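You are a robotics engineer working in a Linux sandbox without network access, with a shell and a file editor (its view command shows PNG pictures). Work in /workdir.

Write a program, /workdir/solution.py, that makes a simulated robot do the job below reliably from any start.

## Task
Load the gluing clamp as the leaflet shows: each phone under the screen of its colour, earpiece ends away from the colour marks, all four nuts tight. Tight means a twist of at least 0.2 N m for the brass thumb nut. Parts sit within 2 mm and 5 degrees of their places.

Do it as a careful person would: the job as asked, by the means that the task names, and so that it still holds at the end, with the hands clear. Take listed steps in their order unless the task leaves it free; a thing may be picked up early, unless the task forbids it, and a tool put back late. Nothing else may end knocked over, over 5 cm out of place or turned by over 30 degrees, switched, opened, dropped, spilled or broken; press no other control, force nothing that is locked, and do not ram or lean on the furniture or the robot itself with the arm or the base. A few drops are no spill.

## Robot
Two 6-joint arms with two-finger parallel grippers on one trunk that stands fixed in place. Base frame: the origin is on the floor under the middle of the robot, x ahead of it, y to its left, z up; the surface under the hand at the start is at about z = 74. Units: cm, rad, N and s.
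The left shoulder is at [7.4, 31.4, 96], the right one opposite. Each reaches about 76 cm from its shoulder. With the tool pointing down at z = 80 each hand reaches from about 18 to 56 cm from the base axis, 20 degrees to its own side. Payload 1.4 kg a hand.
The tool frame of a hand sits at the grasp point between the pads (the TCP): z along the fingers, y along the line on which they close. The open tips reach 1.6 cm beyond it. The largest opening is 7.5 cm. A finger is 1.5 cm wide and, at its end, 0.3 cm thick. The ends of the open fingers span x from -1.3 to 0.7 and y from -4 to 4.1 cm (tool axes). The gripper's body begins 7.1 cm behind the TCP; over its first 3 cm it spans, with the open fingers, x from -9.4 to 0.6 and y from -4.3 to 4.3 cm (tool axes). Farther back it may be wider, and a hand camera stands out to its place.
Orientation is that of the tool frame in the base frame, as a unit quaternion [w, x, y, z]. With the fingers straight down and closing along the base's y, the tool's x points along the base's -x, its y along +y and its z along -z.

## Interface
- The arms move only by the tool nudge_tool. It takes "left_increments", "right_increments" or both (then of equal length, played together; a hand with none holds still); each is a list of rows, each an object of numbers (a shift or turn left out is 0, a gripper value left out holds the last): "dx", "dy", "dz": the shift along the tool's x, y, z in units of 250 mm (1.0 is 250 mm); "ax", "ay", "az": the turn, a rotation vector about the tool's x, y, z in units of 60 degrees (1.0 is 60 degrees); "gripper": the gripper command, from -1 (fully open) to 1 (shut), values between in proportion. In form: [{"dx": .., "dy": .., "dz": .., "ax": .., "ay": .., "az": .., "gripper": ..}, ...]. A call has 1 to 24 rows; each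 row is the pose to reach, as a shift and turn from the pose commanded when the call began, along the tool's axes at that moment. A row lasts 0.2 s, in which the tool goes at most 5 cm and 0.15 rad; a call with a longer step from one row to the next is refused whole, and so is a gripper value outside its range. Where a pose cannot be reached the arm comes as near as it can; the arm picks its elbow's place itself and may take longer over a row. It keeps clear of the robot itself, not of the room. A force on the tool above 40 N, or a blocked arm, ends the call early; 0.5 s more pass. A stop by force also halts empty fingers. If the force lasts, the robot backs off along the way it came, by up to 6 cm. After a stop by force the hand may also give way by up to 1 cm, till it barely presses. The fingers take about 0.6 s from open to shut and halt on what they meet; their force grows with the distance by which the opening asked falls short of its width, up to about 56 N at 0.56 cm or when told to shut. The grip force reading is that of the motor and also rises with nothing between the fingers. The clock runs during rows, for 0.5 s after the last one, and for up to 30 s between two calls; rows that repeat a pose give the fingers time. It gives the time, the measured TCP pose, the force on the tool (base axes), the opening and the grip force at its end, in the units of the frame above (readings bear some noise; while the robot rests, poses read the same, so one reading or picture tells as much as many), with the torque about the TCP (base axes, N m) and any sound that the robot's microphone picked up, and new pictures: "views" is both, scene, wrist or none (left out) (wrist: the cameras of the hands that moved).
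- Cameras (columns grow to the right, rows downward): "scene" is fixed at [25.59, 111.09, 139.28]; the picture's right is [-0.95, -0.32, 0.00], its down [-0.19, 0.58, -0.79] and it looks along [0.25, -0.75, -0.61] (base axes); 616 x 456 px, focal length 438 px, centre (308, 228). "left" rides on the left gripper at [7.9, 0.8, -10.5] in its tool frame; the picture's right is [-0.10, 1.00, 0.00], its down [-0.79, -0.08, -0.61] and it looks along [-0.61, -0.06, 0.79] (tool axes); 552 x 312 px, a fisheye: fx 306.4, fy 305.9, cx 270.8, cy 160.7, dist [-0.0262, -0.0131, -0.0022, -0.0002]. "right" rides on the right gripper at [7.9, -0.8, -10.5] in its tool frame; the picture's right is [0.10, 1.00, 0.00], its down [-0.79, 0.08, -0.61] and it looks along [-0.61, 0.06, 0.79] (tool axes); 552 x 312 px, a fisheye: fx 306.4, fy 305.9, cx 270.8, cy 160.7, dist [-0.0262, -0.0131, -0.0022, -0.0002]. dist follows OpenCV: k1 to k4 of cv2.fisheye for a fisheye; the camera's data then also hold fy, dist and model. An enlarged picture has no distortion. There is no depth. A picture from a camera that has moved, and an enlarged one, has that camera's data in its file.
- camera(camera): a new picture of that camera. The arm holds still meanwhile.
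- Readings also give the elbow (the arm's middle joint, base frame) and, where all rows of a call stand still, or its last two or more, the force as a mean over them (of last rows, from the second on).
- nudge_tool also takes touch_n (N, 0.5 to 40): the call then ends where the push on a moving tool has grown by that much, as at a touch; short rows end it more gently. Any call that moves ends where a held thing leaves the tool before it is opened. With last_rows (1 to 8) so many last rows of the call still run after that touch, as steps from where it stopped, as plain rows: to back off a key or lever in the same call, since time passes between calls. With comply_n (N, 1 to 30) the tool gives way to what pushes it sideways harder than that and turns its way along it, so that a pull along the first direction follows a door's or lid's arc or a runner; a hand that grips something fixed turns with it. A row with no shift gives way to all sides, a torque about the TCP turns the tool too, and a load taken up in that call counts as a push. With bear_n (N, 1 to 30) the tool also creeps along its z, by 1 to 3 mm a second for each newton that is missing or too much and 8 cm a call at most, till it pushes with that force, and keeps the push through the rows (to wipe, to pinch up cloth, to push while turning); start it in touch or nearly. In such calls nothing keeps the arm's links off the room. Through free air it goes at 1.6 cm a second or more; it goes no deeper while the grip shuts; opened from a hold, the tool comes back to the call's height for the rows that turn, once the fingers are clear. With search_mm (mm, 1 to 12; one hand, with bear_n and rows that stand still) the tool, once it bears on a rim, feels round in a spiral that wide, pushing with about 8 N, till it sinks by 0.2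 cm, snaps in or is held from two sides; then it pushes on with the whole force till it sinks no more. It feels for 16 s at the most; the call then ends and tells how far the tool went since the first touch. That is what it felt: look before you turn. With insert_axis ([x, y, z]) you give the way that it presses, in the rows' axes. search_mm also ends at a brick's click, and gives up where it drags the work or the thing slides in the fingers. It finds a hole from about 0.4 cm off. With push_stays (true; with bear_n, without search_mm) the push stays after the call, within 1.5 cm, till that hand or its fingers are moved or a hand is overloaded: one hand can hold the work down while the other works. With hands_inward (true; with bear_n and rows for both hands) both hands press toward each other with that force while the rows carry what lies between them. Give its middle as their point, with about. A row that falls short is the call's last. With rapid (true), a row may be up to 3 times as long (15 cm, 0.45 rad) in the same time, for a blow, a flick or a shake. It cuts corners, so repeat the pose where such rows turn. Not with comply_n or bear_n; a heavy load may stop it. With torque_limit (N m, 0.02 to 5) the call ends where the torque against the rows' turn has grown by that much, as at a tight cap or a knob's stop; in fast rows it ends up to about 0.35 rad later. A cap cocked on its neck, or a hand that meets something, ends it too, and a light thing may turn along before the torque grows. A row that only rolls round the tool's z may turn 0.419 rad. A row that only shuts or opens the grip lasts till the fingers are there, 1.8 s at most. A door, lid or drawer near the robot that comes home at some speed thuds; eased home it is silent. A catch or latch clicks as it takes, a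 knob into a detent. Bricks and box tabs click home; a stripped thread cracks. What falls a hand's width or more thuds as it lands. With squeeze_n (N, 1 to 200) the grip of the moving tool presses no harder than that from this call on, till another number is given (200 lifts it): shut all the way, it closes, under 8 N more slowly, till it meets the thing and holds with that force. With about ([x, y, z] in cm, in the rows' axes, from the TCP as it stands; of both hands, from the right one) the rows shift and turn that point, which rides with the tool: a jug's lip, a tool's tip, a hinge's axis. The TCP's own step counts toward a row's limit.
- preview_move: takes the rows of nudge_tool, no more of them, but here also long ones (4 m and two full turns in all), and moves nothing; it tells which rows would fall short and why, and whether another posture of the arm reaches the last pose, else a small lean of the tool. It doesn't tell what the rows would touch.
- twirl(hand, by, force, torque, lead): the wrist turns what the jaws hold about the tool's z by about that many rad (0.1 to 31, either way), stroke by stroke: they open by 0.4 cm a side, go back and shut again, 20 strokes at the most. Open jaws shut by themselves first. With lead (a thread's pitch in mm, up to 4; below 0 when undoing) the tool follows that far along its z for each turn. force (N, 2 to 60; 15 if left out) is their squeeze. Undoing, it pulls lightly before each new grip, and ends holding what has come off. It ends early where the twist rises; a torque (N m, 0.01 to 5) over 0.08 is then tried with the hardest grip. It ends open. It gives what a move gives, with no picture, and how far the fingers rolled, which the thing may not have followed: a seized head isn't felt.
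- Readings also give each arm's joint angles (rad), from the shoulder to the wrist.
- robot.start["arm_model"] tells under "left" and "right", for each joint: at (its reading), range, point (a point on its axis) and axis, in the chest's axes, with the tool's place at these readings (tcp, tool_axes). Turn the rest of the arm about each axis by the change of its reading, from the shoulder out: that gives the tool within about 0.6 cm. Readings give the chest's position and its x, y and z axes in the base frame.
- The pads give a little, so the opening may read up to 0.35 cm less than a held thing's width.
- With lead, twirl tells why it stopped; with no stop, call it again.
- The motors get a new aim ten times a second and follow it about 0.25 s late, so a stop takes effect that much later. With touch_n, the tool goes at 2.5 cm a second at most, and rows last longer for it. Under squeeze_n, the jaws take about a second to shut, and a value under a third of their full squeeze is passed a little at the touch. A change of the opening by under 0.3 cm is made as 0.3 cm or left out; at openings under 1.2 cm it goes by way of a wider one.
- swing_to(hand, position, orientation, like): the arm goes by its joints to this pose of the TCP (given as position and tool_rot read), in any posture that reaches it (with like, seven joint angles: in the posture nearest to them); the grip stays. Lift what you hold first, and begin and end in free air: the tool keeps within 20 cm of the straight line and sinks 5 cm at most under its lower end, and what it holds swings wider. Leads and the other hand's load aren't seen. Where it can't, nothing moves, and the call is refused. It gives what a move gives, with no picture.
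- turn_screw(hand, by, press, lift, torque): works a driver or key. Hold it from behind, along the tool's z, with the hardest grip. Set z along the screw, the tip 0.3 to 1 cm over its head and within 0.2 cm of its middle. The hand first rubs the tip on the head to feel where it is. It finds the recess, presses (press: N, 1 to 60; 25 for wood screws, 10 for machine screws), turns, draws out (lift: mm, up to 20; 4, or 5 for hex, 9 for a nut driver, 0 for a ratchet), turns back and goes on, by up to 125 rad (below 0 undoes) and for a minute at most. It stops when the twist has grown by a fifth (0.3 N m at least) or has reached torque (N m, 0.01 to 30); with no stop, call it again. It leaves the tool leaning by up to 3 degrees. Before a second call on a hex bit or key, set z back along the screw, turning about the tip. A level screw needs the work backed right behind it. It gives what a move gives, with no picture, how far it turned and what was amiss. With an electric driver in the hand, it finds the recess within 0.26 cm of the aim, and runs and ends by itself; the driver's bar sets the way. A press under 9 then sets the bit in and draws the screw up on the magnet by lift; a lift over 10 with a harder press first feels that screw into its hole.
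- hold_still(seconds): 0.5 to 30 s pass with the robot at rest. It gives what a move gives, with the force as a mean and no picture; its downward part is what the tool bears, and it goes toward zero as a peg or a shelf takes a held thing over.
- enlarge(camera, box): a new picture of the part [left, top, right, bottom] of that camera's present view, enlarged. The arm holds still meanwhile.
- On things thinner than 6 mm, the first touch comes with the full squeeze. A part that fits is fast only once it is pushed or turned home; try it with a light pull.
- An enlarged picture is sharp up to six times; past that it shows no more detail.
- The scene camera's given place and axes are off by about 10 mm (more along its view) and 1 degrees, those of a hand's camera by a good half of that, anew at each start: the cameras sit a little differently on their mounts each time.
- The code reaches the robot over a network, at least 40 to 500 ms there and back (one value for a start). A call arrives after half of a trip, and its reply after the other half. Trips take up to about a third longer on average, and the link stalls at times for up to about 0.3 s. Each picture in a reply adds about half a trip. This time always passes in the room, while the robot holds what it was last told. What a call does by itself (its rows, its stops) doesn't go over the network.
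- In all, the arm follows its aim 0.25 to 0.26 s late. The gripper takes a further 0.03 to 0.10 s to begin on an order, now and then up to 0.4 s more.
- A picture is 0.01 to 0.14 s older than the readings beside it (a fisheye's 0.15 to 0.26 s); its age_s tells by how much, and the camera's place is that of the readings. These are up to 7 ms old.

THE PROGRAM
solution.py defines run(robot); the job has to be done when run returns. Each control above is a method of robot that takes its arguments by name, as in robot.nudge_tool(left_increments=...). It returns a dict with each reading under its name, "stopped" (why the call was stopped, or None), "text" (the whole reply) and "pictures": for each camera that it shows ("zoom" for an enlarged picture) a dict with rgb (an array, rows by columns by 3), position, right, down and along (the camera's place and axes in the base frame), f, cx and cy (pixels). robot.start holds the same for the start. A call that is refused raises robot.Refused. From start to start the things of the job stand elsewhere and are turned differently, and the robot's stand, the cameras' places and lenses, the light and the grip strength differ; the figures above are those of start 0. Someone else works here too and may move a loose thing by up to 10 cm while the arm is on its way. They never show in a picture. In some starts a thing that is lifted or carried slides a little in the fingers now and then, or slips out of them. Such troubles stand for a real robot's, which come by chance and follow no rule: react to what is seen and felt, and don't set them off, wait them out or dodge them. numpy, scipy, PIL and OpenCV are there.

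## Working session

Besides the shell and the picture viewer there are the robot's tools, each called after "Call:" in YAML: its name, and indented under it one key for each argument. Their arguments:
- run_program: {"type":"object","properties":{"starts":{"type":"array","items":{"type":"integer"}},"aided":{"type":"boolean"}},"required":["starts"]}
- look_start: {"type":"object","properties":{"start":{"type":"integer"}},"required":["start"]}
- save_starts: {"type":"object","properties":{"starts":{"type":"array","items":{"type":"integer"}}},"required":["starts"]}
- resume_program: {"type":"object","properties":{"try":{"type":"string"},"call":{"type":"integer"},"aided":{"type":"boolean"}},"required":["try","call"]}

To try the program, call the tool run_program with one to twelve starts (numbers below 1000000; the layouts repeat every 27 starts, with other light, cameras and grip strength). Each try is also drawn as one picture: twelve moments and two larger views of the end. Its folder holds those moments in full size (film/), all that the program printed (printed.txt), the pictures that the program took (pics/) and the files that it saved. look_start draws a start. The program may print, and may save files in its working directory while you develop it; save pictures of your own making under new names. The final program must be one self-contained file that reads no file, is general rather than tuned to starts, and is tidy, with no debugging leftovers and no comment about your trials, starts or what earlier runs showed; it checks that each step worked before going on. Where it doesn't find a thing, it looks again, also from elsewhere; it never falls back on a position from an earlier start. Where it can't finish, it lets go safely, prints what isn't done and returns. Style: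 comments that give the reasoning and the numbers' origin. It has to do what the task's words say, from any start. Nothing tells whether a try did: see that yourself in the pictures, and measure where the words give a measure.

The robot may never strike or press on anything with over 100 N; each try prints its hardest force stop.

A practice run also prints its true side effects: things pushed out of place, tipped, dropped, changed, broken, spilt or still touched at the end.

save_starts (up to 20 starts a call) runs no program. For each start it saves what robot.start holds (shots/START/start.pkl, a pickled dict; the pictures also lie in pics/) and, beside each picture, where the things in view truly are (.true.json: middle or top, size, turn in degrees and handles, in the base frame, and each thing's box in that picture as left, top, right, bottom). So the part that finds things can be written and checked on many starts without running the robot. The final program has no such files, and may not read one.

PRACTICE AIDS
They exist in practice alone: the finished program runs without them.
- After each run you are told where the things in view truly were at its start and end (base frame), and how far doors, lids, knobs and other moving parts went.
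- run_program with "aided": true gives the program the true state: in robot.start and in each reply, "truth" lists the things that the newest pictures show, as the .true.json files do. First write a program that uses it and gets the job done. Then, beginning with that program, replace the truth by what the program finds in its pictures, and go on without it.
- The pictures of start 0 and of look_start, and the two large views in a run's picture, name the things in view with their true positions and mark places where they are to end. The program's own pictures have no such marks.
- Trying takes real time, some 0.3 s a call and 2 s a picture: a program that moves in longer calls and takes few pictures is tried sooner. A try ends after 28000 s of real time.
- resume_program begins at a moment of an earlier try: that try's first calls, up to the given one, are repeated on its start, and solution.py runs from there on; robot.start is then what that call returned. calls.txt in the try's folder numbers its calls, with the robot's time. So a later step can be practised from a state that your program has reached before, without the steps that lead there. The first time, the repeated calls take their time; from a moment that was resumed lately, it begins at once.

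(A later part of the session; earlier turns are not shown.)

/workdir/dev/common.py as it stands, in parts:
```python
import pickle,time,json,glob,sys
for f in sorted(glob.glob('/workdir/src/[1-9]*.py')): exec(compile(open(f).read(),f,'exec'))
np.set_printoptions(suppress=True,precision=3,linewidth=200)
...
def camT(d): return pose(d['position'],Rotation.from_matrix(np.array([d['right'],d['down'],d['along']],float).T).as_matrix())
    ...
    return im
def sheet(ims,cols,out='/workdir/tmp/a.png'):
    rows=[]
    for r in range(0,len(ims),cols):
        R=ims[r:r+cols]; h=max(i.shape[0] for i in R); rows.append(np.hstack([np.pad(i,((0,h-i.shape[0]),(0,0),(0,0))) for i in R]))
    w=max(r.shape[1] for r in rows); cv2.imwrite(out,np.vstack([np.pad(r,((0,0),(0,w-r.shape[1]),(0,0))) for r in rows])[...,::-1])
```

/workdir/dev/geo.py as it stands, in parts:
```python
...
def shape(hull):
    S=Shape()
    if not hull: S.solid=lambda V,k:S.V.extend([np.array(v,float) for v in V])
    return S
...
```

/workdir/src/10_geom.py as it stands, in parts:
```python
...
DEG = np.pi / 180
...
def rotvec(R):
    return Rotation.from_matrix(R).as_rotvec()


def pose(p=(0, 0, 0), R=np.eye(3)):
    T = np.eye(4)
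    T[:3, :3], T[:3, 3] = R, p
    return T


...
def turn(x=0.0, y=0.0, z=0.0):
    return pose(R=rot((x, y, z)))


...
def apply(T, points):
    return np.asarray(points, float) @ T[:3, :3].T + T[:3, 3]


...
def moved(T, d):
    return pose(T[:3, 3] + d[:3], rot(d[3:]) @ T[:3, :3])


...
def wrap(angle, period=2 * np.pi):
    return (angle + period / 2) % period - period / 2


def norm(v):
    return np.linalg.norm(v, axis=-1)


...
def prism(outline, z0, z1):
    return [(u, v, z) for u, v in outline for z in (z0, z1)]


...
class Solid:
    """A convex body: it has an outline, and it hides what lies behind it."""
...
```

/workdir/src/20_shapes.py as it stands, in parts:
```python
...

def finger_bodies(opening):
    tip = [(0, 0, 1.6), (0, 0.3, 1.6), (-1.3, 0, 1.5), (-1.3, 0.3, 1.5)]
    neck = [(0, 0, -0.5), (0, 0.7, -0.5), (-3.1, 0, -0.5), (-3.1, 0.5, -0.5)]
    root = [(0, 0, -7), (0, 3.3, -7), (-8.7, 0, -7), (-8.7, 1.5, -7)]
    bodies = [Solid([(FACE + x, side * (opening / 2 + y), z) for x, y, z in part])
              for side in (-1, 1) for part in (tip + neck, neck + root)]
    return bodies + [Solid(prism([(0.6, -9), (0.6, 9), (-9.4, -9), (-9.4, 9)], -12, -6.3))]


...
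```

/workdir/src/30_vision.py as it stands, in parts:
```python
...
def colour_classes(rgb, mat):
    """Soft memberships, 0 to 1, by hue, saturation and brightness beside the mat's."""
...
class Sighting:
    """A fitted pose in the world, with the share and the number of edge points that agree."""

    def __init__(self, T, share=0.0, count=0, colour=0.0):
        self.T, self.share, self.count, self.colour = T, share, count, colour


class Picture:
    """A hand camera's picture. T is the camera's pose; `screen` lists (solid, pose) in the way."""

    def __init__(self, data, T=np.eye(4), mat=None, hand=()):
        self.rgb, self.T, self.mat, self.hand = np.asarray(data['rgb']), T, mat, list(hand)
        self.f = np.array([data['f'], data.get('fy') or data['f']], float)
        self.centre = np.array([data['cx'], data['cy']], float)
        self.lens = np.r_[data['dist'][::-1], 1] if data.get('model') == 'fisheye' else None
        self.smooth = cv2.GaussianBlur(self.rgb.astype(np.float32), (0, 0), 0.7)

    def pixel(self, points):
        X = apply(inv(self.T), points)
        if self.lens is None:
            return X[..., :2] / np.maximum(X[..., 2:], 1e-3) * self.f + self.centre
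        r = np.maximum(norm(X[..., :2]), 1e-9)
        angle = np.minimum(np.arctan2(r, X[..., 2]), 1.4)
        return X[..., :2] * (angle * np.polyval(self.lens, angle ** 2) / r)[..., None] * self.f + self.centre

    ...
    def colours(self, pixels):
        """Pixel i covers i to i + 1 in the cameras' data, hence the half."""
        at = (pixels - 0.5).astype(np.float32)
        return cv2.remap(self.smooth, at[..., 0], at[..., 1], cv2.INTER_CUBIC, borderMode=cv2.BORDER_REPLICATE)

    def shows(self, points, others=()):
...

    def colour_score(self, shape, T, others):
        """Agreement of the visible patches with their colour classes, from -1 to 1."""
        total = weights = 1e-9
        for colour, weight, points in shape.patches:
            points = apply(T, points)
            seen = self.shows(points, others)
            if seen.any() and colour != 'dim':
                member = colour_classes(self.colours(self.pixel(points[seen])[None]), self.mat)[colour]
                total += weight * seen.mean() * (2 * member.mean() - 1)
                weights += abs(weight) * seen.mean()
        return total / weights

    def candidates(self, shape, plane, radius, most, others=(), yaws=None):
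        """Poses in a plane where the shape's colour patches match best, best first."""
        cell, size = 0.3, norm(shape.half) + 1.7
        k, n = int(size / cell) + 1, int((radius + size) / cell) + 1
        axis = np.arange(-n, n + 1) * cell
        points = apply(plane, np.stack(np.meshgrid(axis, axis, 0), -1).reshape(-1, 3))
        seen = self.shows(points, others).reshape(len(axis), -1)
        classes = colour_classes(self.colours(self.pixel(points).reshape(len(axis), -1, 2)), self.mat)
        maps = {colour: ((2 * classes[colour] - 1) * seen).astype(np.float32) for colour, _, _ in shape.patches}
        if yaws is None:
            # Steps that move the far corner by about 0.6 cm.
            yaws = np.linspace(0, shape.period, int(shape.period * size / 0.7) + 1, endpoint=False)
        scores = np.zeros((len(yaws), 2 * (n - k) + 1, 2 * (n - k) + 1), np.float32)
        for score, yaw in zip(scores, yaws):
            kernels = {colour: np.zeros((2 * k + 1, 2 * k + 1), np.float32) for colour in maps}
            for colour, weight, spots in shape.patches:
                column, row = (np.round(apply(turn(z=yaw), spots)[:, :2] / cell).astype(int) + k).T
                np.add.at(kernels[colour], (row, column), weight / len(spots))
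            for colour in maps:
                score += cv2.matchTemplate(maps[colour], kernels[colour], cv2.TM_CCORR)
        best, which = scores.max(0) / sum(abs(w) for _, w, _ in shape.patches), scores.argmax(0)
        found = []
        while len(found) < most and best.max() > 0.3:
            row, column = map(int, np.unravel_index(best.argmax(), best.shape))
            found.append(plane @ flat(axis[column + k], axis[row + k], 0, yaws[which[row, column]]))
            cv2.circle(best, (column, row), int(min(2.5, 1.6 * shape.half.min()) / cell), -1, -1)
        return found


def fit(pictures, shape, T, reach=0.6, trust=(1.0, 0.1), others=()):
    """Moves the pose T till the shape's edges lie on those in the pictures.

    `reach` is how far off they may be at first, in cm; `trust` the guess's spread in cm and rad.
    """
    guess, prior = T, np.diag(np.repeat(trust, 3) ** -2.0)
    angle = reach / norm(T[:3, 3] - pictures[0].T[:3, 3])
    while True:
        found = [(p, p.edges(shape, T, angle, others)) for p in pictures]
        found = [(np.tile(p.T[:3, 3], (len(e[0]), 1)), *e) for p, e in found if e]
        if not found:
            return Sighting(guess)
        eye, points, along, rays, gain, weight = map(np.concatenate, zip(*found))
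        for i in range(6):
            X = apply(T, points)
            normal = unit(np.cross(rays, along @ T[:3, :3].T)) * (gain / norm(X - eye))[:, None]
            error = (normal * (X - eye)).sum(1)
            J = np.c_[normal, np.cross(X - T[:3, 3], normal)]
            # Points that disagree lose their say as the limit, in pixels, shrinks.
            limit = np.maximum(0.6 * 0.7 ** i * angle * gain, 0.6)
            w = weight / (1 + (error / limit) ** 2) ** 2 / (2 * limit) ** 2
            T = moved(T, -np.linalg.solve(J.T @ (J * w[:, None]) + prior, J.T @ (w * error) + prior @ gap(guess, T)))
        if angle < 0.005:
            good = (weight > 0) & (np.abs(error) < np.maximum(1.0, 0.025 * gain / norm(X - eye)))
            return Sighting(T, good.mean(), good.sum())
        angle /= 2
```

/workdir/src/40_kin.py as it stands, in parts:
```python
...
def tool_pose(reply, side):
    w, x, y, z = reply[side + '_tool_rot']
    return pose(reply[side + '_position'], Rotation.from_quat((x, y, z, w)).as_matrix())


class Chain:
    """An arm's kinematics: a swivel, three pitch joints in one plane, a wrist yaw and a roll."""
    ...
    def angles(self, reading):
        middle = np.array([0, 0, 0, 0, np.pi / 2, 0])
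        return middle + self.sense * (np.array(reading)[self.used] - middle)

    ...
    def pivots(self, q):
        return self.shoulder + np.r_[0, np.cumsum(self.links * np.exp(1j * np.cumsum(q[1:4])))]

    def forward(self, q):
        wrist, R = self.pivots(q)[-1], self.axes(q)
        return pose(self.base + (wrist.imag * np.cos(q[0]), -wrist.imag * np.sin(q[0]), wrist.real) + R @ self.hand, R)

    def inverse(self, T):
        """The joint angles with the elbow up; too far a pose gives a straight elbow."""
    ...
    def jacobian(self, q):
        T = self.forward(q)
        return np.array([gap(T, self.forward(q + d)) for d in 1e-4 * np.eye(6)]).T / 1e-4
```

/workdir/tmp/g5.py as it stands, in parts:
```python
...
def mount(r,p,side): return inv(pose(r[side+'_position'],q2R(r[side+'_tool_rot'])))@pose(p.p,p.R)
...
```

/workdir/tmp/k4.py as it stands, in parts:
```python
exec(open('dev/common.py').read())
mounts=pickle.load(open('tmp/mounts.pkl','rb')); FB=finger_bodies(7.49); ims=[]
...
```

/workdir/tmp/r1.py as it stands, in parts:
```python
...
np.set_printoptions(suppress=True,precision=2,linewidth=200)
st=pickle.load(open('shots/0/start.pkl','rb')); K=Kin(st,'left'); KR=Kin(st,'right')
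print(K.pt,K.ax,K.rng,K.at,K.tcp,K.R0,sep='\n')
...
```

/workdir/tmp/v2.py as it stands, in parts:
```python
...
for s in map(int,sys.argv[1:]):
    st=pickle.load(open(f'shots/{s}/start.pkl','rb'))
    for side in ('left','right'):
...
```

```bash
cd /workdir
python3 - <<'E'
import re
s=open('/workdir/src/30_vision.py').read()
s=s.replace("""    \"\"\"A fitted pose in the world, with the share and the number of edge points that agree.\"\"\"

    def __init__(self, T, share=0.0, count=0, colour=0.0):
        self.T, self.share, self.count, self.colour = T, share, count, colour
""","""    \"\"\"A fitted pose with its covariance, and the share and number of edge points that agree.\"\"\"

    def __init__(self, T, spread, share=0.0, count=0):
        self.T, self.spread, self.share, self.count, self.colour = T, spread, share, count, 0.0
""")
s=s.replace("T is the camera's pose; `screen` lists (solid, pose) in the way.","T is the camera's pose; `hand` lists (solid, pose) in the way.")
s=s.replace("            return Sighting(guess)\n","            return Sighting(guess, np.linalg.inv(prior))\n")
s=s.replace("""            T = moved(T, -np.linalg.solve(J.T @ (J * w[:, None]) + prior, J.T @ (w * error) + prior @ gap(guess, T)))
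""","""            spread = np.linalg.inv(J.T @ (J * w[:, None]) + prior)
            T = moved(T, -spread @ (J.T @ (w * error) + prior @ gap(guess, T)))
""")
s=s.replace("return Sighting(T, good.mean(), good.sum())","return Sighting(T, spread, good.mean(), good.sum())")
open('/workdir/src/30_vision.py','w').write(s)
E
cat > src/50_arm.py <<'E'


class Trouble(Exception):
    """A step did not work out."""


def tool_axes(yaw, tilt=0.0, lean=0.0):
    """Fingers down, the camera looking along `yaw`; `tilt` swings the tips that way, `lean` to its left."""
    return turn(z=yaw) @ turn(y=-tilt) @ turn(x=lean) @ turn(y=np.pi)


class Arm:
    """Commands an arm in joint space, since its friction and its errors are those of the joints."""

    # Measured friction, in degrees of command: a sliding joint trails by LAG, and a resting one
    # begins to move under a pulse of one row of KICK. Both are corrected as the arm is used.
    LAG = np.array([0.35, 1.5, 1.1, 0.8, 0.6, 0.8]) * DEG
    KICK = np.array([1.2, 3.2, 1.6, 1.2, 1.25, 1.3]) * DEG

    def __init__(self, robot, side):
        self.robot, self.side, self.chain = robot, side, Chain(robot.start, side)
        self.lag, self.kick = np.array([self.LAG] * 2), np.array([self.KICK] * 2)
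        self.errors, self.aim, self.mat = np.zeros(15), None, None
        self.take(robot.start)
        data = robot.start['pictures'][side]
        camera = pose(data['position'], np.array([data['right'], data['down'], data['along']]).T)
        self.mount = inv(tool_pose(robot.start, side)) @ moved(camera, np.zeros(6))
        self.mount[:3, :3] = rot(rotvec(self.mount[:3, :3]))

    def take(self, reply):
        """The joint readings are rounded to 0.001 rad; the position reading refines them."""
        self.reply, self.opening = reply, reply[self.side + '_opening']
        q = self.chain.angles(reply[self.side + '_joint angles'])
        J, miss = self.chain.jacobian(q)[:3], reply[self.side + '_position'] - self.chain.forward(q)[:3, 3]
        self.q = q + J.T @ np.linalg.solve(J @ J.T + 1000 * np.eye(3), miss)

    # The readings' errors: an offset at each joint, sag at the three pitch joints that grows with
    # the hand's distance from them, and a small turn and shift of the hand.
    def bend(self, q, errors):
        out = self.chain.pivots(q).imag
        return errors[:6] + np.r_[0, errors[6:9] * (out[3] - out[:3]) / 30, 0, 0]

    def true(self, q, errors=None):
        errors = self.errors if errors is None else errors
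        return self.chain.forward(q + self.bend(q, errors)) @ pose(errors[12:], rot(errors[9:12]))

    def solve(self, T):
        q = self.chain.inverse(T @ inv(pose(self.errors[12:], rot(self.errors[9:12]))))
        return q - self.bend(q - self.errors[:6], self.errors)

    @property
    def T(self):
        return self.true(self.q)

    def slack(self, q):
        """How far the joints are from their ends, less room to command past the friction, in rad.

        The elbow keeps a bend of 0.3 rad, which costs only 0.6 cm of reach.
        """
        straight = -np.angle(self.chain.links[1] / self.chain.links[0])
        return min((q - self.chain.low).min() - 0.04, (self.chain.high - q).min() - 0.04, q[2] - straight - 0.3)

    def reaches(self, T):
        return self.slack(self.solve(T)) > 0

    def sync(self):
        """Rows count from the commanded pose, which is unknown after a stop; this sets it anew."""
        T = self.chain.forward(self.q)
        self.aim, (x, y, z, w) = self.q, Rotation.from_matrix(T[:3, :3]).as_quat()
        self.take(self.robot.swing_to(hand=self.side, position=T[:3, 3].tolist(), orientation=[w, x, y, z]))

    def play(self, aims, opening=None, **options):
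        """One row for each set of joint angles, or more where a step would be too long."""
        if self.aim is None:
            self.sync()
        steps = [self.aim]
        for aim in np.clip(aims, self.chain.low + 0.005, self.chain.high - 0.005):
            d = gap(self.chain.forward(steps[-1]), self.chain.forward(aim))
            steps += list(np.linspace(steps[-1], aim, int(max(norm(d[:3]) / 4.5, norm(d[3:]) / 0.14)) + 2)[1:])
        for first in range(1, len(steps), 24):
            back, rows = inv(self.chain.forward(self.aim)), []
            for aim in steps[first:first + 24]:
                step = back @ self.chain.forward(aim)
                values = np.r_[step[:3, 3] / 25, rotvec(step[:3, :3]) / (60 * DEG)].tolist()
                rows.append(dict(zip(('dx', 'dy', 'dz', 'ax', 'ay', 'az'), values)))
                if opening is not None:
                    rows[-1]['gripper'] = float(np.clip(1 - opening / 3.75, -1, 1))
            self.take(self.robot.nudge_tool(**{self.side + '_increments': rows}, **options))
            fault = self.reply['stopped'] or [text for key, text in self.reply.items() if 'out of reach' in key]
            self.aim = None if fault else aim
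            if fault:
                raise Trouble(f'the {self.side} arm stopped: {fault}')

    def path(self, a, b, speed):
        """Rows from a to b: the TCP goes straight, eased at both ends, and turns as the joints would."""
        A, B = self.true(a), self.true(b)
        swing = np.abs(b - a)
        n = int(1.5 * max(norm(B[:3, 3] - A[:3, 3]) / speed, norm(swing[[0, 4, 5]]) / 0.14,
                          abs((b - a)[1:4].sum()) / 0.14)) + 2
        rows = []
        for t in (1 - np.cos(np.pi * np.arange(1, n) / n)) / 2:
            T = self.true(a + t * (b - a))
            q = self.solve(pose(A[:3, 3] + t * (B - A)[:3, 3], T[:3, :3]))
            rows.append(q if self.slack(q) > -0.1 else a + t * (b - a))
        return rows + [b]

    def lead(self, rows):
        """Adds the lag to each joint in the sense in which it last turned; also gives the last senses."""
        aims, mark, sense = [], self.q, np.zeros(6)
        for q in rows:
            turned = np.abs(q - mark) > 0.1 * DEG
            sense, mark = np.where(turned, np.sign(q - mark), sense), np.where(turned, q, mark)
            aims.append(q + sense * self.lag[(sense > 0).astype(int), range(6)])
        return aims, sense

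    def go(self, *goals, speed=4.0, **options):
        """Moves through the poses, at up to `speed` cm a row, and comes to rest."""
        rows = [self.q]
        for goal in goals:
            q = self.solve(goal)
            if self.slack(q) < -0.12:
                raise Trouble(f'the {self.side} arm does not reach {goal[:3, 3].round(1)}')
            before = rows[-1]
            rows += self.path(before, q, speed)
        aims, sense = self.lead(rows[1:])
        self.play(aims + aims[-1:] * 2, **options)
        # A joint that has turned far in one sense shows its lag in that sense.
        for j in np.flatnonzero(sense * (q - before) > 2 * DEG):
            self.lag[int(sense[j] > 0), j] += 0.25 * np.clip(sense[j] * (q - self.q)[j], -0.5 * DEG, 0.5 * DEG)
        note('go', self.side, q, 'by', (q - before) / DEG, 'miss', (self.q - q) / DEG, gap(goal, self.T)[:3])  # dev

    def pulse(self, turns):
        """Turns joints by less than their friction: a pulse moves one by about half its excess."""
        before, sense = self.q, np.sign(turns)
        which = (sense > 0).astype(int), range(6)
        self.play([before + sense * self.kick[which] + turns / 0.55, before, before])
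        short = sense * (turns - (self.q - before))
        stuck = sense * (self.q - before) < 0.04 * DEG
        self.kick[which] += np.where(stuck & (sense != 0), 0.12 * DEG, np.clip(0.6 * short, -0.15 * DEG, 0.1 * DEG))
        note('pulse', turns / DEG, (self.q - before) / DEG)  # dev

    def grip(self, opening, squeeze=200):
        self.play([self.q if self.aim is None else self.aim], opening, squeeze_n=squeeze)

    def look(self, box=None):
        if box is None:
            reply, name = self.robot.camera(camera=self.side), self.side
        else:
            reply, name = self.robot.enlarge(camera=self.side, box=[int(v) for v in box]), 'zoom'
        self.take(reply)
        picture = Picture(reply['pictures'][name], mat=self.mat)
        picture.arm, picture.q, picture.opening = self, self.q, self.opening
        return self.locate(picture)

    def locate(self, picture):
        """Gives a picture its camera's pose by the errors as now known."""
        T = self.true(picture.q)
        picture.T, picture.hand = T @ self.mount, [(body, T) for body in finger_bodies(picture.opening)]
        return picture
E
cat > dev/wrap.py <<'E'


# ---- dev wrapper
import pickle, time, base64, zlib, sys, traceback
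np.set_printoptions(suppress=True, precision=2, linewidth=220, floatmode='fixed')
LOG = None
def note(*a):
    print('[%d %.0f]' % (LOG.n, LOG.t) if LOG else '', *[('%.2f' % x if isinstance(x, (float, np.floating)) else x) for x in a])
class Log:
    def __init__(s, robot):
        s.r = robot; s.L = []; s.start = robot.start; s.Refused = robot.Refused; s.n = 0; s.t = 0; s.seen = []
        s.add('start', {}, robot.start, 0)
    def add(s, n, k, r, dt):
        pics = {c: dict({a: b for a, b in p.items() if a != 'rgb'}, png=cv2.imencode('.png', np.asarray(p['rgb']))[1]) for c, p in (r.get('pictures') or {}).items()}
        s.L.append((n, k, dict({a: b for a, b in r.items() if a not in ('pictures', 'text')}, real=dt), pics)); s.t = r.get('time_s', s.t)
    def __getattr__(s, n):
        if n.startswith('__'): raise AttributeError(n)
        f = getattr(s.r, n)
        def g(**k):
            t = time.time()
            try: r = f(**k)
            except s.Refused as e:
                note('REFUSED', n, e); raise
            s.n += 1; s.add(n, k, r, time.time() - t); return r
        return g
    def __reduce__(s): return (get_log, ())
    def save(s): pickle.dump(s.L, open('log.pkl', 'wb')); pickle.dump(s.seen, open('seen.pkl', 'wb'))
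def get_log(): return LOG
real_run = globals().get('run')
def run(robot):
    global LOG
    LOG = Log(robot); t = time.time(); c = time.process_time()
    try: (globals().get('experiment') or real_run)(LOG)
    except Exception: traceback.print_exc(file=sys.stdout)
    finally:
        note('END real %.0f cpu %.0f' % (time.time() - t, time.process_time() - c)); LOG.save()
E
cat > tools/build.sh <<'E'
#!/bin/bash
# build.sh [experiment.py] : dev build;  build.sh final : final build
cd /workdir
if [ "$1" = final ]; then cat src/[0-9]*.py | grep -v '# dev$' > solution.py
else cat src/[0-9]*.py dev/wrap.py "$@" > solution.py; fi
python3 -m py_compile solution.py && wc -l solution.py
E
chmod +x tools/build.sh
cat > dev/x1.py <<'E'
def experiment(robot):
    L, R = Arm(robot, 'left'), Arm(robot, 'right')
    def polar(A, az, r, z, yaw=0, tilt=0):
        return pose(A.chain.base + (r * np.cos(az * DEG), r * np.sin(az * DEG), z)) @ tool_axes((az + yaw) * DEG, tilt * DEG)
    R.go(polar(R, -20, 26, 95)); L.go(polar(L, 0, 28, 92))
    def ok(A, T):
        step = inv(A.chain.forward(A.aim)) @ T
        v = np.r_[step[:3, 3] / 25, rotvec(step[:3, :3]) / (60 * DEG)].tolist()
        r = robot.preview_move(**{A.side + '_increments': [dict(zip(('dx', 'dy', 'dz', 'ax', 'ay', 'az'), v))]})
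        return r['text']
    for az in (-55, -30, 0, 45):
        for z, yaw, tilt in ((76, 0, 0), (76, 0, 15), (76, 0, 30), (76, 0, 40), (82, 0, 30), (82, 0, 0), (94, 0, -8), (88, 0, -15), (76, 60, 0), (76, -60, 0), (76, 100, 0), (76, -100, 0), (76, 45, 30), (76, -45, 30)):
            L.go(polar(L, az, 40, 88)) if (z, yaw, tilt) == (76, 0, 0) else None
            lo, hi, last = 10, 45, ''
            for i in range(5):
                r = (lo + hi) / 2; T = polar(L, az, r, z, yaw, tilt); t = ok(L, T)
                if 'every row' in t: hi = r
                else: lo = r; last = t
            print(az, z, yaw, tilt, 'min r', hi, L.solve(polar(L, az, hi, z, yaw, tilt)), last[:130].replace('\n', ' '))
    L.go(polar(L, 10, 40, 84, 0, 0)); robot.camera(camera='scene'); robot.enlarge(camera='scene', box=[180, 60, 440, 320])
    L.go(polar(L, 10, 40, 84, 90, 0)); robot.enlarge(camera='scene', box=[180, 60, 440, 320])
E
tools/build.sh dev/x1.py
```

```text
814 solution.py
```

Call:
run_program:
  starts: [0]

```text
start 0: the program ran to its end; ended at 78 s after 293 calls; force stops 0; side effects: none; picture: runs/010_start0/film.png
truly, at the start (base frame, cm): gluing clamp bed middle [51.7, 30.0, 77.6], turned -90.0 degrees; open white phone middle [35.2, 60.7, 74.8], turned 94.0 degrees; white replacement screen middle [37.1, 9.0, 75.4], turned -90.0 degrees; orange foam pad middle [53.3, 69.0, 74.8], turned -90.0 degrees; black platen middle [53.3, 9.0, 74.8], turned -90.0 degrees; open gold phone middle [37.1, 51.0, 74.8], turned -90.0 degrees; gold replacement screen middle [37.1, -9.0, 75.4], turned -90.0 degrees; orange foam pad middle [49.4, 59.3, 74.8], turned -102.0 degrees; black platen middle [59.9, -4.4, 74.8], turned 83.0 degrees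; open blue phone middle [35.8, 73.0, 74.8], turned -110.0 degrees; blue replacement screen middle [37.1, 0.0, 75.4], turned -90.0 degrees; orange foam pad middle [53.3, 51.0, 74.8], turned -90.0 degrees; black platen middle [54.3, -18.8, 74.6], turned 160.0 degrees; red clamp bar middle [39.5, 30.0, 74.9], turned -90.0 degrees; red clamp bar middle [34.9, 30.0, 74.9], turned -90.0 degrees; brass thumb nut middle [28.2, 40.0, 75.1], turned -109.0 degrees
truly, at the end (base frame, cm): gluing clamp bed middle [51.7, 30.0, 77.6], turned -90.0 degrees; open white phone middle [35.2, 60.7, 74.8], turned 94.0 degrees; white replacement screen middle [37.1, 9.0, 75.4], turned -90.0 degrees; orange foam pad middle [53.3, 69.0, 74.8], turned -90.0 degrees; black platen middle [53.3, 9.0, 74.8], turned -90.0 degrees; open gold phone middle [37.1, 51.0, 74.8], turned -90.0 degrees; gold replacement screen middle [37.1, -9.0, 75.4], turned -90.0 degrees; orange foam pad middle [49.4, 59.3, 74.8], turned -102.0 degrees; black platen middle [59.9, -4.4, 74.8], turned 83.0 degrees; open blue phone middle [35.8, 73.0, 74.8], turned -110.0 degrees; blue replacement screen middle [37.1, 0.0, 75.4], turned -90.0 degrees; orange foam pad middle [53.3, 51.0, 74.8], turned -90.0 degrees; black platen middle [54.3, -18.8, 74.6], turned 160.0 degrees; red clamp bar middle [39.5, 30.0, 74.9], turned -90.0 degrees; red clamp bar middle [34.9, 30.0, 74.9], turned -90.0 degrees; brass thumb nut middle [28.2, 40.0, 75.1], turned -109.0 degrees
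00] left hand would fall short: row 1 (row 1: the arm would meet the robot's body; short by 0.8 cm and 0.035 rad; no clear posture rea
45 76 0 40 min r 32.96875 [-0.79  0.37  2.63 -0.56  1.57  0.00] left hand would fall short: row 1 (row 1: the arm would meet the robot's body; short by 0.7 cm and 0.035 rad; no clear posture rea
45 82 0 30 min r 22.03125 [-0.79 -0.28  2.80  0.10  1.57  0.00] left hand would fall short: row 1 (row 1: the arm would meet the robot's body; short by 0.8 cm and 0.017 rad; no clear posture rea
45 82 0 0 min r 17.65625 [-0.79  0.03  2.48  0.62  1.57 -0.00] left hand would fall short: row 1 (row 1: the arm would meet the robot's body; short by 0.5 cm and 0.0 rad; no clear posture reach
45 94 0 -8 min r 11.09375 [-0.79 -0.31  2.28  1.31  1.57  0.00] 
45 88 0 -15 min r 13.28125 [-0.79 -0.01  2.33  1.08  1.57  0.00] left hand would fall short: row 1 (row 1: the arm would meet the robot's body; short by 1.0 cm and 0.017 rad; no clear posture rea
45 76 60 0 min r 22.03125 [-0.94  0.33  2.46  0.35  1.57  0.89] left hand would fall short: row 1 (row 1: the arm would meet the robot's body; short by 0.9 cm and 0.035 rad; no clear posture rea
45 76 -60 0 min r 17.65625 [-0.60  0.21  2.64  0.29  1.57 -0.86] left hand would fall short: row 1 (row 1: the arm would meet the robot's body; short by 1.1 cm and 0.052 rad; no clear posture rea
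45 76 100 0 min r 24.21875 [-0.97  0.31  2.49  0.34  1.57  1.56] left hand would fall short: row 1 (row 1: the arm would meet the robot's body; short by 0.3 cm and 0.035 rad; no clear posture rea
45 76 -100 0 min r 23.125 [-0.59  0.28  2.54  0.32  1.57 -1.55] left hand would fall short: row 1 (row 1: the arm would meet the robot's body; short by 0.4 cm and 0.035 rad; no clear posture rea
45 76 45 30 min r 24.21875 [-0.64  0.19  2.70 -0.08  1.98  0.87] left hand would fall short: row 1 (row 1: the arm would meet the robot's body; short by 0.7 cm and 0.035 rad; no clear posture rea
45 76 -45 30 min r 22.03125 [-0.95  0.13  2.79 -0.10  1.15 -0.88] left hand would fall short: row 1 (row 1: the arm would meet the robot's body; short by 0.4 cm and 0.017 rad; no clear posture rea
[289 72] go left [-0.17  0.76  1.34  1.04  1.57 -0.00] by [35.00  2.37  5.31 -7.73 -0.54  0.00] miss [ 0.11 -0.27  0.23 -0.01 -0.28  0.17] [-0.04 -0.18  0.10]
[292 78] go left [-0.28  0.60  1.60  0.93  1.57  1.46] by [-6.39 -8.78 15.13 -6.32  0.28 83.55] miss [ 0.03  0.35  0.52  0.13 -0.09 -0.13] [-0.42 -0.17 -0.43]
[293 78] END real 63 cpu 0
```

```bash
cd /workdir; cut -c1-150 runs/010_start0/printed.txt | sed 's/left hand would fall short: row 1 (row 1://; s/no clear.*//'; cat > tools/lp.py <<'E'
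"usage: lp.py run cols scale idx...  : montage of logged pictures -> tmp/a.png (idx 'all' or a:b)"
import sys,pickle,numpy as np,cv2,glob
run,cols,sc=sys.argv[1],int(sys.argv[2]),float(sys.argv[3])
L=pickle.load(open(glob.glob(f'/workdir/runs/{run}*/log.pkl')[0],'rb')); ims=[]; idx=[]
for a in sys.argv[4:]:
    idx+=list(range(len(L))) if a=='all' else list(range(int(a.split(':')[0]),min(len(L),int(a.split(':')[1])+1))) if ':' in a else [int(a)]
for i in idx:
    for k,p in L[i][3].items():
        im=p['rgb'] if 'rgb' in p else cv2.imdecode(p['png'],1)
        im=cv2.resize(np.asarray(im),None,fx=sc,fy=sc,interpolation=cv2.INTER_AREA if sc<1 else cv2.INTER_CUBIC).copy()
        cv2.putText(im,f'{i} {k}',(4,14),0,.5,(255,255,0),1); ims.append(im)
rows=[]
for r in range(0,len(ims),cols):
    R=ims[r:r+cols]; h=max(i.shape[0] for i in R)
    rows.append(np.hstack([np.pad(i,((0,h-i.shape[0]),(0,0),(0,0))) for i in R]))
w=max(r.shape[1] for r in rows)
cv2.imwrite('/workdir/tmp/a.png',np.vstack([np.pad(r,((0,0),(0,w-r.shape[1]),(0,0))) for r in rows])[...,::-1])
E
python3 tools/lp.py 010 3 1 289:293
```

```text
[2 5] go right [ 0.35  0.13  1.81  1.21  1.57 -0.00] by [ 67.30 -15.38  22.41  -6.63  -0.89  46.41] miss [-0.10  0.87 -0.29  0.06 -0.59  0.40] [ 0.04 
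[4 10] go left [-0.00  0.22  1.82  1.10  1.57 -0.00] by [ 46.31   8.66   4.83 -14.30  -0.71  45.50] miss [ 0.08  0.41  0.29 -0.42 -0.37  0.28] [-0.01 
[5 14] go left [ 0.96  0.72  1.24  1.18  1.57 -0.00] by [ 54.92  28.23 -33.44   4.93   0.37  -0.28] miss [-0.11 -0.09  0.28 -0.21 -0.10  0.00] [ 0.02 
-55 76 0 0 min r 27.5 [0.96 0.52 2.13 0.49 1.57 0.00]  the arm would meet the robot's body; short by 1.7 cm a
-55 76 0 15 min r 30.78125 [ 0.96  0.43  2.27  0.18  1.57 -0.00]  the arm would meet the robot's body; short 
-55 76 0 30 min r 32.96875 [ 0.96  0.38  2.46 -0.22  1.57  0.00]  the arm would meet the robot's body; short 
-55 76 0 40 min r 34.0625 [ 0.96  0.39  2.59 -0.53  1.57  0.00]  the arm would meet the robot's body; short b
-55 82 0 30 min r 29.6875 [ 0.96  0.05  2.53  0.05  1.57 -0.00]  the arm would meet the robot's body; short b
-55 82 0 0 min r 26.40625 [ 0.96  0.33  2.12  0.70  1.57 -0.00]  the arm would meet the robot's body; short b
-55 94 0 -8 min r 11.09375 [ 0.96 -0.31  2.28  1.31  1.57 -0.00] 
-55 88 0 -15 min r 13.28125 [ 0.96 -0.01  2.33  1.08  1.57 -0.00]  the arm would meet the robot's body; short
-55 76 60 0 min r 19.84375 [0.79 0.27 2.55 0.32 1.57 0.88]  the arm would meet the robot's body; short by 1.1
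-55 76 -60 0 min r 35.15625 [ 1.06  0.68  1.85  0.61  1.57 -0.95]  the arm would meet the robot's body; short
-55 76 100 0 min r 26.40625 [0.79 0.37 2.40 0.37 1.57 1.58]  the arm would meet the robot's body; short by 0.
-55 76 -100 0 min r 38.4375 [ 1.07  0.69  1.83  0.62  1.57 -1.63]  the arm would meet the robot's body; short
-55 76 45 30 min r 43.90625 [1.04 0.71 1.82 0.26 1.96 0.79]  the arm would meet the robot's body; short by 2.
-55 76 -45 30 min r 30.78125 [ 0.85  0.37  2.44 -0.00  1.17 -0.83]  the arm would meet the robot's body; shor
[76 28] go left [ 0.52  0.72  1.24  1.18  1.57 -0.00] by [-24.89   0.09  -0.28   0.21   0.10  -0.00] miss [-0.10  0.11 -0.04  0.13  0.30 -0.40] [ 0.05
-30 76 0 0 min r 16.5625 [ 0.52  0.23  2.61  0.30  1.57 -0.00]  the arm would meet the robot's body; short by
-30 76 0 15 min r 25.3125 [ 0.52  0.28  2.51  0.08  1.57 -0.00]  the arm would meet the robot's body; short b
-30 76 0 30 min r 27.5 [ 0.52  0.24  2.69 -0.31  1.57 -0.00]  the arm would meet the robot's body; short by 0
-30 76 0 40 min r 28.59375 [ 0.52  0.28  2.81 -0.65  1.57 -0.00]  the arm would meet the robot's body; short 
-30 82 0 30 min r 19.84375 [ 0.52 -0.41  2.87  0.16  1.57 -0.00]  the arm would meet the robot's body; short 
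-30 82 0 0 min r 17.65625 [ 0.52  0.03  2.48  0.62  1.57 -0.00]  the arm would meet the robot's body; short b
-30 94 0 -8 min r 11.09375 [ 0.52 -0.31  2.28  1.31  1.57  0.00] 
-30 88 0 -15 min r 13.28125 [ 0.52 -0.01  2.33  1.08  1.57 -0.00]  the arm would meet the robot's body; short
-30 76 60 0 min r 16.5625 [0.32 0.18 2.69 0.27 1.57 0.85]  the arm would meet the robot's body; short by 0.7 
-30 76 -60 0 min r 19.84375 [ 0.69  0.27  2.55  0.32  1.57 -0.88]  the arm would meet the robot's body; short
-30 76 100 0 min r 18.75 [0.29 0.16 2.71 0.27 1.57 1.51]  the arm would meet the robot's body; short by 1.3 c
-30 76 -100 0 min r 24.21875 [ 0.71  0.31  2.49  0.34  1.57 -1.56]  the arm would meet the robot's body; shor
-30 76 45 30 min r 29.6875 [ 0.64  0.34  2.48 -0.02  1.97  0.83]  the arm would meet the robot's body; short 
-30 76 -45 30 min r 20.9375 [ 0.35  0.10  2.83 -0.10  1.15 -0.89]  the arm would meet the robot's body; short
[147 42] go left [-0.00  0.72  1.24  1.18  1.57 -0.00] by [-29.90  -0.11   0.04  -0.13  -0.30   0.40] miss [-0.03 -0.30  0.35  0.01 -0.09 -0.18] [-0.1
0 76 0 0 min r 15.46875 [-0.00  0.20  2.66  0.28  1.57 -0.00]  the arm would meet the robot's body; short by 
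0 76 0 15 min r 24.21875 [-0.00  0.25  2.56  0.07  1.57 -0.00]  the arm would meet the robot's body; short by
0 76 0 30 min r 25.3125 [-0.00  0.18  2.78 -0.34  1.57 -0.00]  the arm would meet the robot's body; short by 
0 76 0 40 min r 26.40625 [-0.00  0.23  2.90 -0.69  1.57 -0.00]  the arm would meet the robot's body; short by
0 82 0 30 min r 19.84375 [-0.00 -0.41  2.87  0.16  1.57 -0.00]  the arm would meet the robot's body; short by
0 82 0 0 min r 17.65625 [-0.00  0.03  2.48  0.62  1.57 -0.00]  the arm would meet the robot's body; short by 
0 94 0 -8 min r 11.09375 [-0.00 -0.31  2.28  1.31  1.57 -0.00] 
0 88 0 -15 min r 13.28125 [-0.00 -0.01  2.33  1.08  1.57 -0.00]  the arm would meet the robot's body; short b
0 76 60 0 min r 16.5625 [-0.20  0.18  2.69  0.27  1.57  0.85]  the arm would meet the robot's body; short by 
0 76 -60 0 min r 16.5625 [ 0.20  0.18  2.69  0.27  1.57 -0.85]  the arm would meet the robot's body; short by
0 76 100 0 min r 18.75 [-0.24  0.16  2.71  0.27  1.57  1.51]  the arm would meet the robot's body; short by 0
0 76 -100 0 min r 18.75 [ 0.24  0.16  2.71  0.27  1.57 -1.51]  the arm would meet the robot's body; short by 
0 76 45 30 min r 23.125 [ 0.16  0.16  2.74 -0.09  1.99  0.87]  the arm would meet the robot's body; short by 
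0 76 -45 30 min r 20.9375 [-0.18  0.10  2.83 -0.10  1.15 -0.89]  the arm would meet the robot's body; short b
[218 57] go left [-0.79  0.72  1.24  1.18  1.57 -0.00] by [-44.97   0.30  -0.35  -0.01   0.09   0.18] miss [-0.00 -0.20  0.26 -0.01  0.54 -0.00] [-0.1
45 76 0 0 min r 17.65625 [-0.79  0.26  2.57  0.31  1.57 -0.00]  the arm would meet the robot's body; short by
45 76 0 15 min r 29.6875 [-0.79  0.40  2.32  0.16  1.57  0.00]  the arm would meet the robot's body; short by
45 76 0 30 min r 31.875 [-0.79  0.35  2.51 -0.24  1.57  0.00]  the arm would meet the robot's body; short by 
45 76 0 40 min r 32.96875 [-0.79  0.37  2.63 -0.56  1.57  0.00]  the arm would meet the robot's body; short b
45 82 0 30 min r 22.03125 [-0.79 -0.28  2.80  0.10  1.57  0.00]  the arm would meet the robot's body; short b
45 82 0 0 min r 17.65625 [-0.79  0.03  2.48  0.62  1.57 -0.00]  the arm would meet the robot's body; short by
45 94 0 -8 min r 11.09375 [-0.79 -0.31  2.28  1.31  1.57  0.00] 
45 88 0 -15 min r 13.28125 [-0.79 -0.01  2.33  1.08  1.57  0.00]  the arm would meet the robot's body; short 
45 76 60 0 min r 22.03125 [-0.94  0.33  2.46  0.35  1.57  0.89]  the arm would meet the robot's body; short b
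45 76 -60 0 min r 17.65625 [-0.60  0.21  2.64  0.29  1.57 -0.86]  the arm would meet the robot's body; short 
45 76 100 0 min r 24.21875 [-0.97  0.31  2.49  0.34  1.57  1.56]  the arm would meet the robot's body; short 
45 76 -100 0 min r 23.125 [-0.59  0.28  2.54  0.32  1.57 -1.55]  the arm would meet the robot's body; short b
45 76 45 30 min r 24.21875 [-0.64  0.19  2.70 -0.08  1.98  0.87]  the arm would meet the robot's body; short 
45 76 -45 30 min r 22.03125 [-0.95  0.13  2.79 -0.10  1.15 -0.88]  the arm would meet the robot's body; short
[289 72] go left [-0.17  0.76  1.34  1.04  1.57 -0.00] by [35.00  2.37  5.31 -7.73 -0.54  0.00] miss [ 0.11 -0.27  0.23 -0.01 -0.28  0.17] [-0.04 -0.1
[292 78] go left [-0.28  0.60  1.60  0.93  1.57  1.46] by [-6.39 -8.78 15.13 -6.32  0.28 83.55] miss [ 0.03  0.35  0.52  0.13 -0.09 -0.13] [-0.42 -0.1
[293 78] END real 63 cpu 0
```

View /workdir/tmp/a.png

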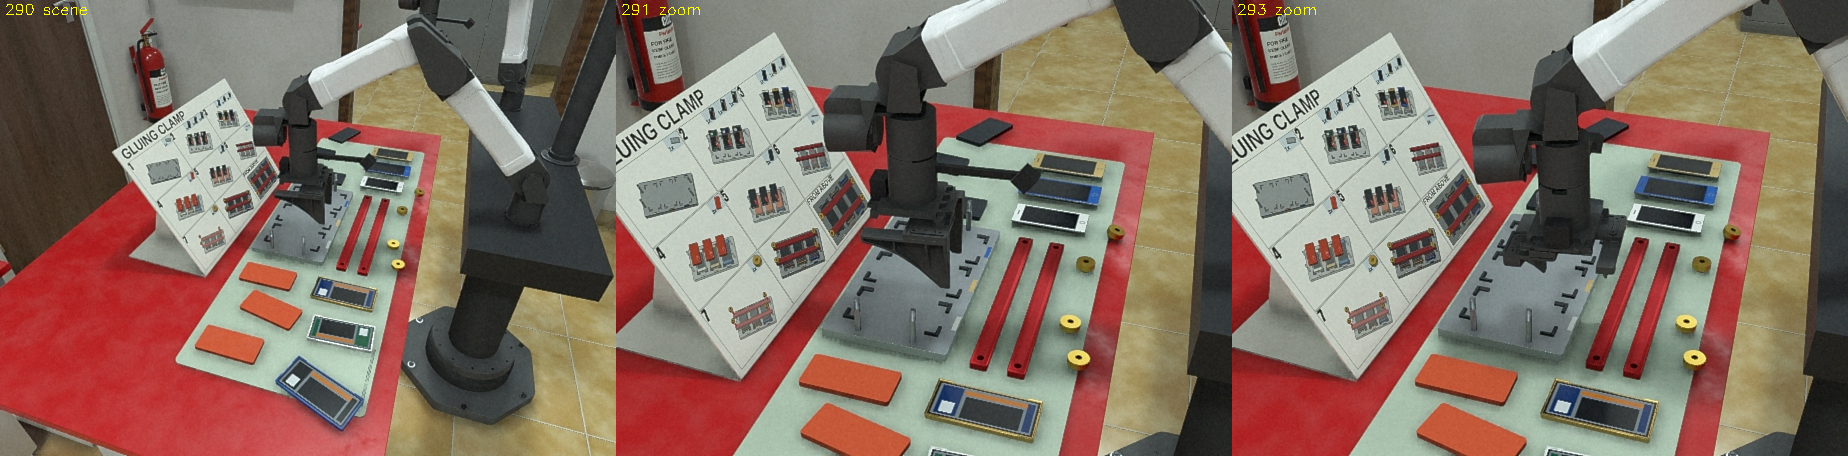

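```bash
cd /workdir; cat > tmp/t.py <<'E'
exec(open('dev/common.py').read().replace("'/workdir/src/[1-9]*.py'","'/workdir/src/[1-4]*.py'"))
st=pickle.load(open('shots/0/start.pkl','rb')); d=st['pictures']['scene']; p=Picture(d,camT(d)); e=p.T[:3,3]
def on(px,ax,val):
    r=p.ray(np.array([px],float))[0]; return e+r*(val-e[ax])/r[ax]
a=on((207,277),2,74); print(a, on((113,150),1,a[1]), on((128,256),2,74))
print('bed corner',on((305,266),2,74.4), 'mat corner',on((176,359),2,74.4),on((364,418),2,74.4),on((424,143),2,74.4))
t=on((113,150),1,a[1]); print(on((226,79),2,t[2]))
ims=[pickle.load(open(f'shots/{s}/start.pkl','rb'))['pictures']['scene']['rgb'] for s in (1,2,3,6,9,12)]
sheet(ims,3)
E
python3 tmp/t.py
```

```text
[67.782 53.563 74.   ] [ 82.92   53.563 101.635] [88.102 53.206 74.   ]
bed corner [48.883 43.988 74.4  ] mat corner [62.506 73.995 74.4  ] [28.846 74.114 74.4  ] [ 31.287 -24.597  74.4  ]
[ 81.019  11.991 101.635]
```

View /workdir/tmp/a.png

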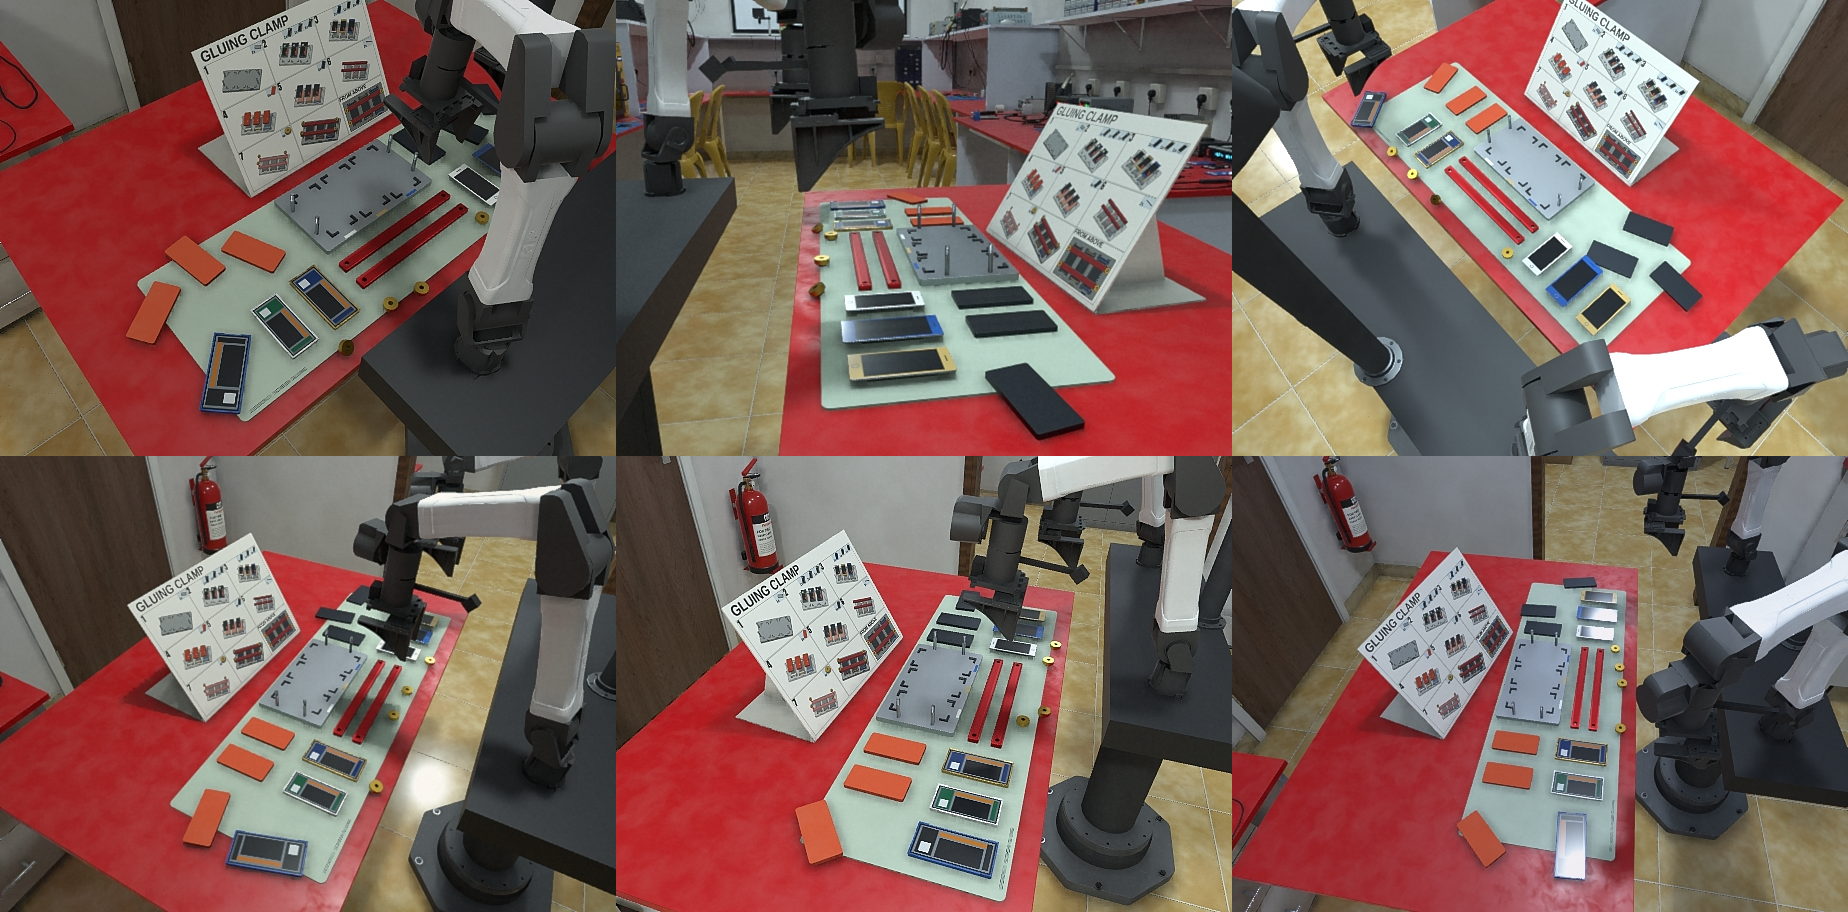

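```bash
cd /workdir
python3 - <<'E'
s=open('/workdir/src/30_vision.py').read()
old=s[s.index("    def colour_score"):s.index("    def candidates")]
new='''    def colour_score(self, shape, T, others):
        """Agreement of the patches with their colour classes, -1 to 1, and the share of them in view."""
        total, weights, cover = 0.0, 1e-9, []
        for colour, weight, points in shape.patches:
            points = apply(T, points)
            seen = self.shows(points, others)
            cover.append(seen.mean())
            if seen.any() and colour != 'dim':
                member = colour_classes(self.colours(self.pixel(points[seen])[None]), self.mat)[colour]
                total += weight * seen.mean() * (2 * member.mean() - 1)
                weights += abs(weight) * seen.mean()
        return total / weights, np.mean(cover)

    def sight(self, shape, T, reach=0.6, trust=(1.0, 0.1), others=()):
        found = fit([self], shape, T, reach, trust, others)
        found.colour, found.cover = self.colour_score(shape, found.T, others)
        found.merit = (found.share + found.colour) / 2
        return found

'''
s=s.replace(old,new)
s=s.replace("self.T, self.spread, self.share, self.count, self.colour = T, spread, share, count, 0.0","self.T, self.spread, self.share, self.count = T, spread, share, count\n        self.colour = self.cover = self.merit = 0.0")
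open('/workdir/src/30_vision.py','w').write(s)
s=open('/workdir/src/20_shapes.py').read()
s=s.replace("""    return bodies + [Solid(prism([(0.6, -9), (0.6, 9), (-9.4, -9), (-9.4, 9)], -12, -6.3))]
""","""    return bodies + [Solid(prism([(0.6, -9), (0.6, 9), (-9.4, -9), (-9.4, 9)], -12, -6.3))]
""").replace("def finger_bodies(opening):","@lru_cache(64)\ndef finger_bodies(opening):")
open('/workdir/src/20_shapes.py','w').write(s)
s=open('/workdir/src/10_geom.py').read()
s="from functools import lru_cache\n\n"+s
open('/workdir/src/10_geom.py','w').write(s)
E
cat > dev/x2.py <<'E'
def experiment(robot):
    L, R = Arm(robot, 'left'), Arm(robot, 'right')
    def polar(A, az, r, z, yaw=0, tilt=0):
        return pose(A.chain.base + (r * np.cos(az * DEG), r * np.sin(az * DEG), z)) @ tool_axes((az + yaw) * DEG, tilt * DEG)
    R.go(polar(R, -45, 26, 95))
    for v in ((50, 21, 94, 0, -8), (40, 37, 93, -15, 0), (10, 40, 90, 25, 5), (5, 21, 94, 0, -8), (-45, 24, 94, 0, -8), (-30, 38, 91, 30, 0),(-5, 46, 88, -75, 0), (-15, 46, 88, 75, 0), (-10, 50, 86, 0, 28), (-10,42,85,0,0)):
        L.go(polar(L, *v)); L.look()
    L.look((170, 40, 380, 250))
    L.go(polar(L, 45, 26, 95))
    for v in ((0, 24, 94, 0, -8), (5, 38, 92, 15, 0), (35, 40, 90, -20, 5), (45, 22, 94, 0, -8), (45, 38, 86, -75, 0), (20, 38, 85, 75, 0), (30, 44, 84, -10, 28)):
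        R.go(polar(R, *v)); R.look()
    R.look((170, 40, 380, 250))
E
tools/build.sh dev/x2.py
```

```text
816 solution.py
```

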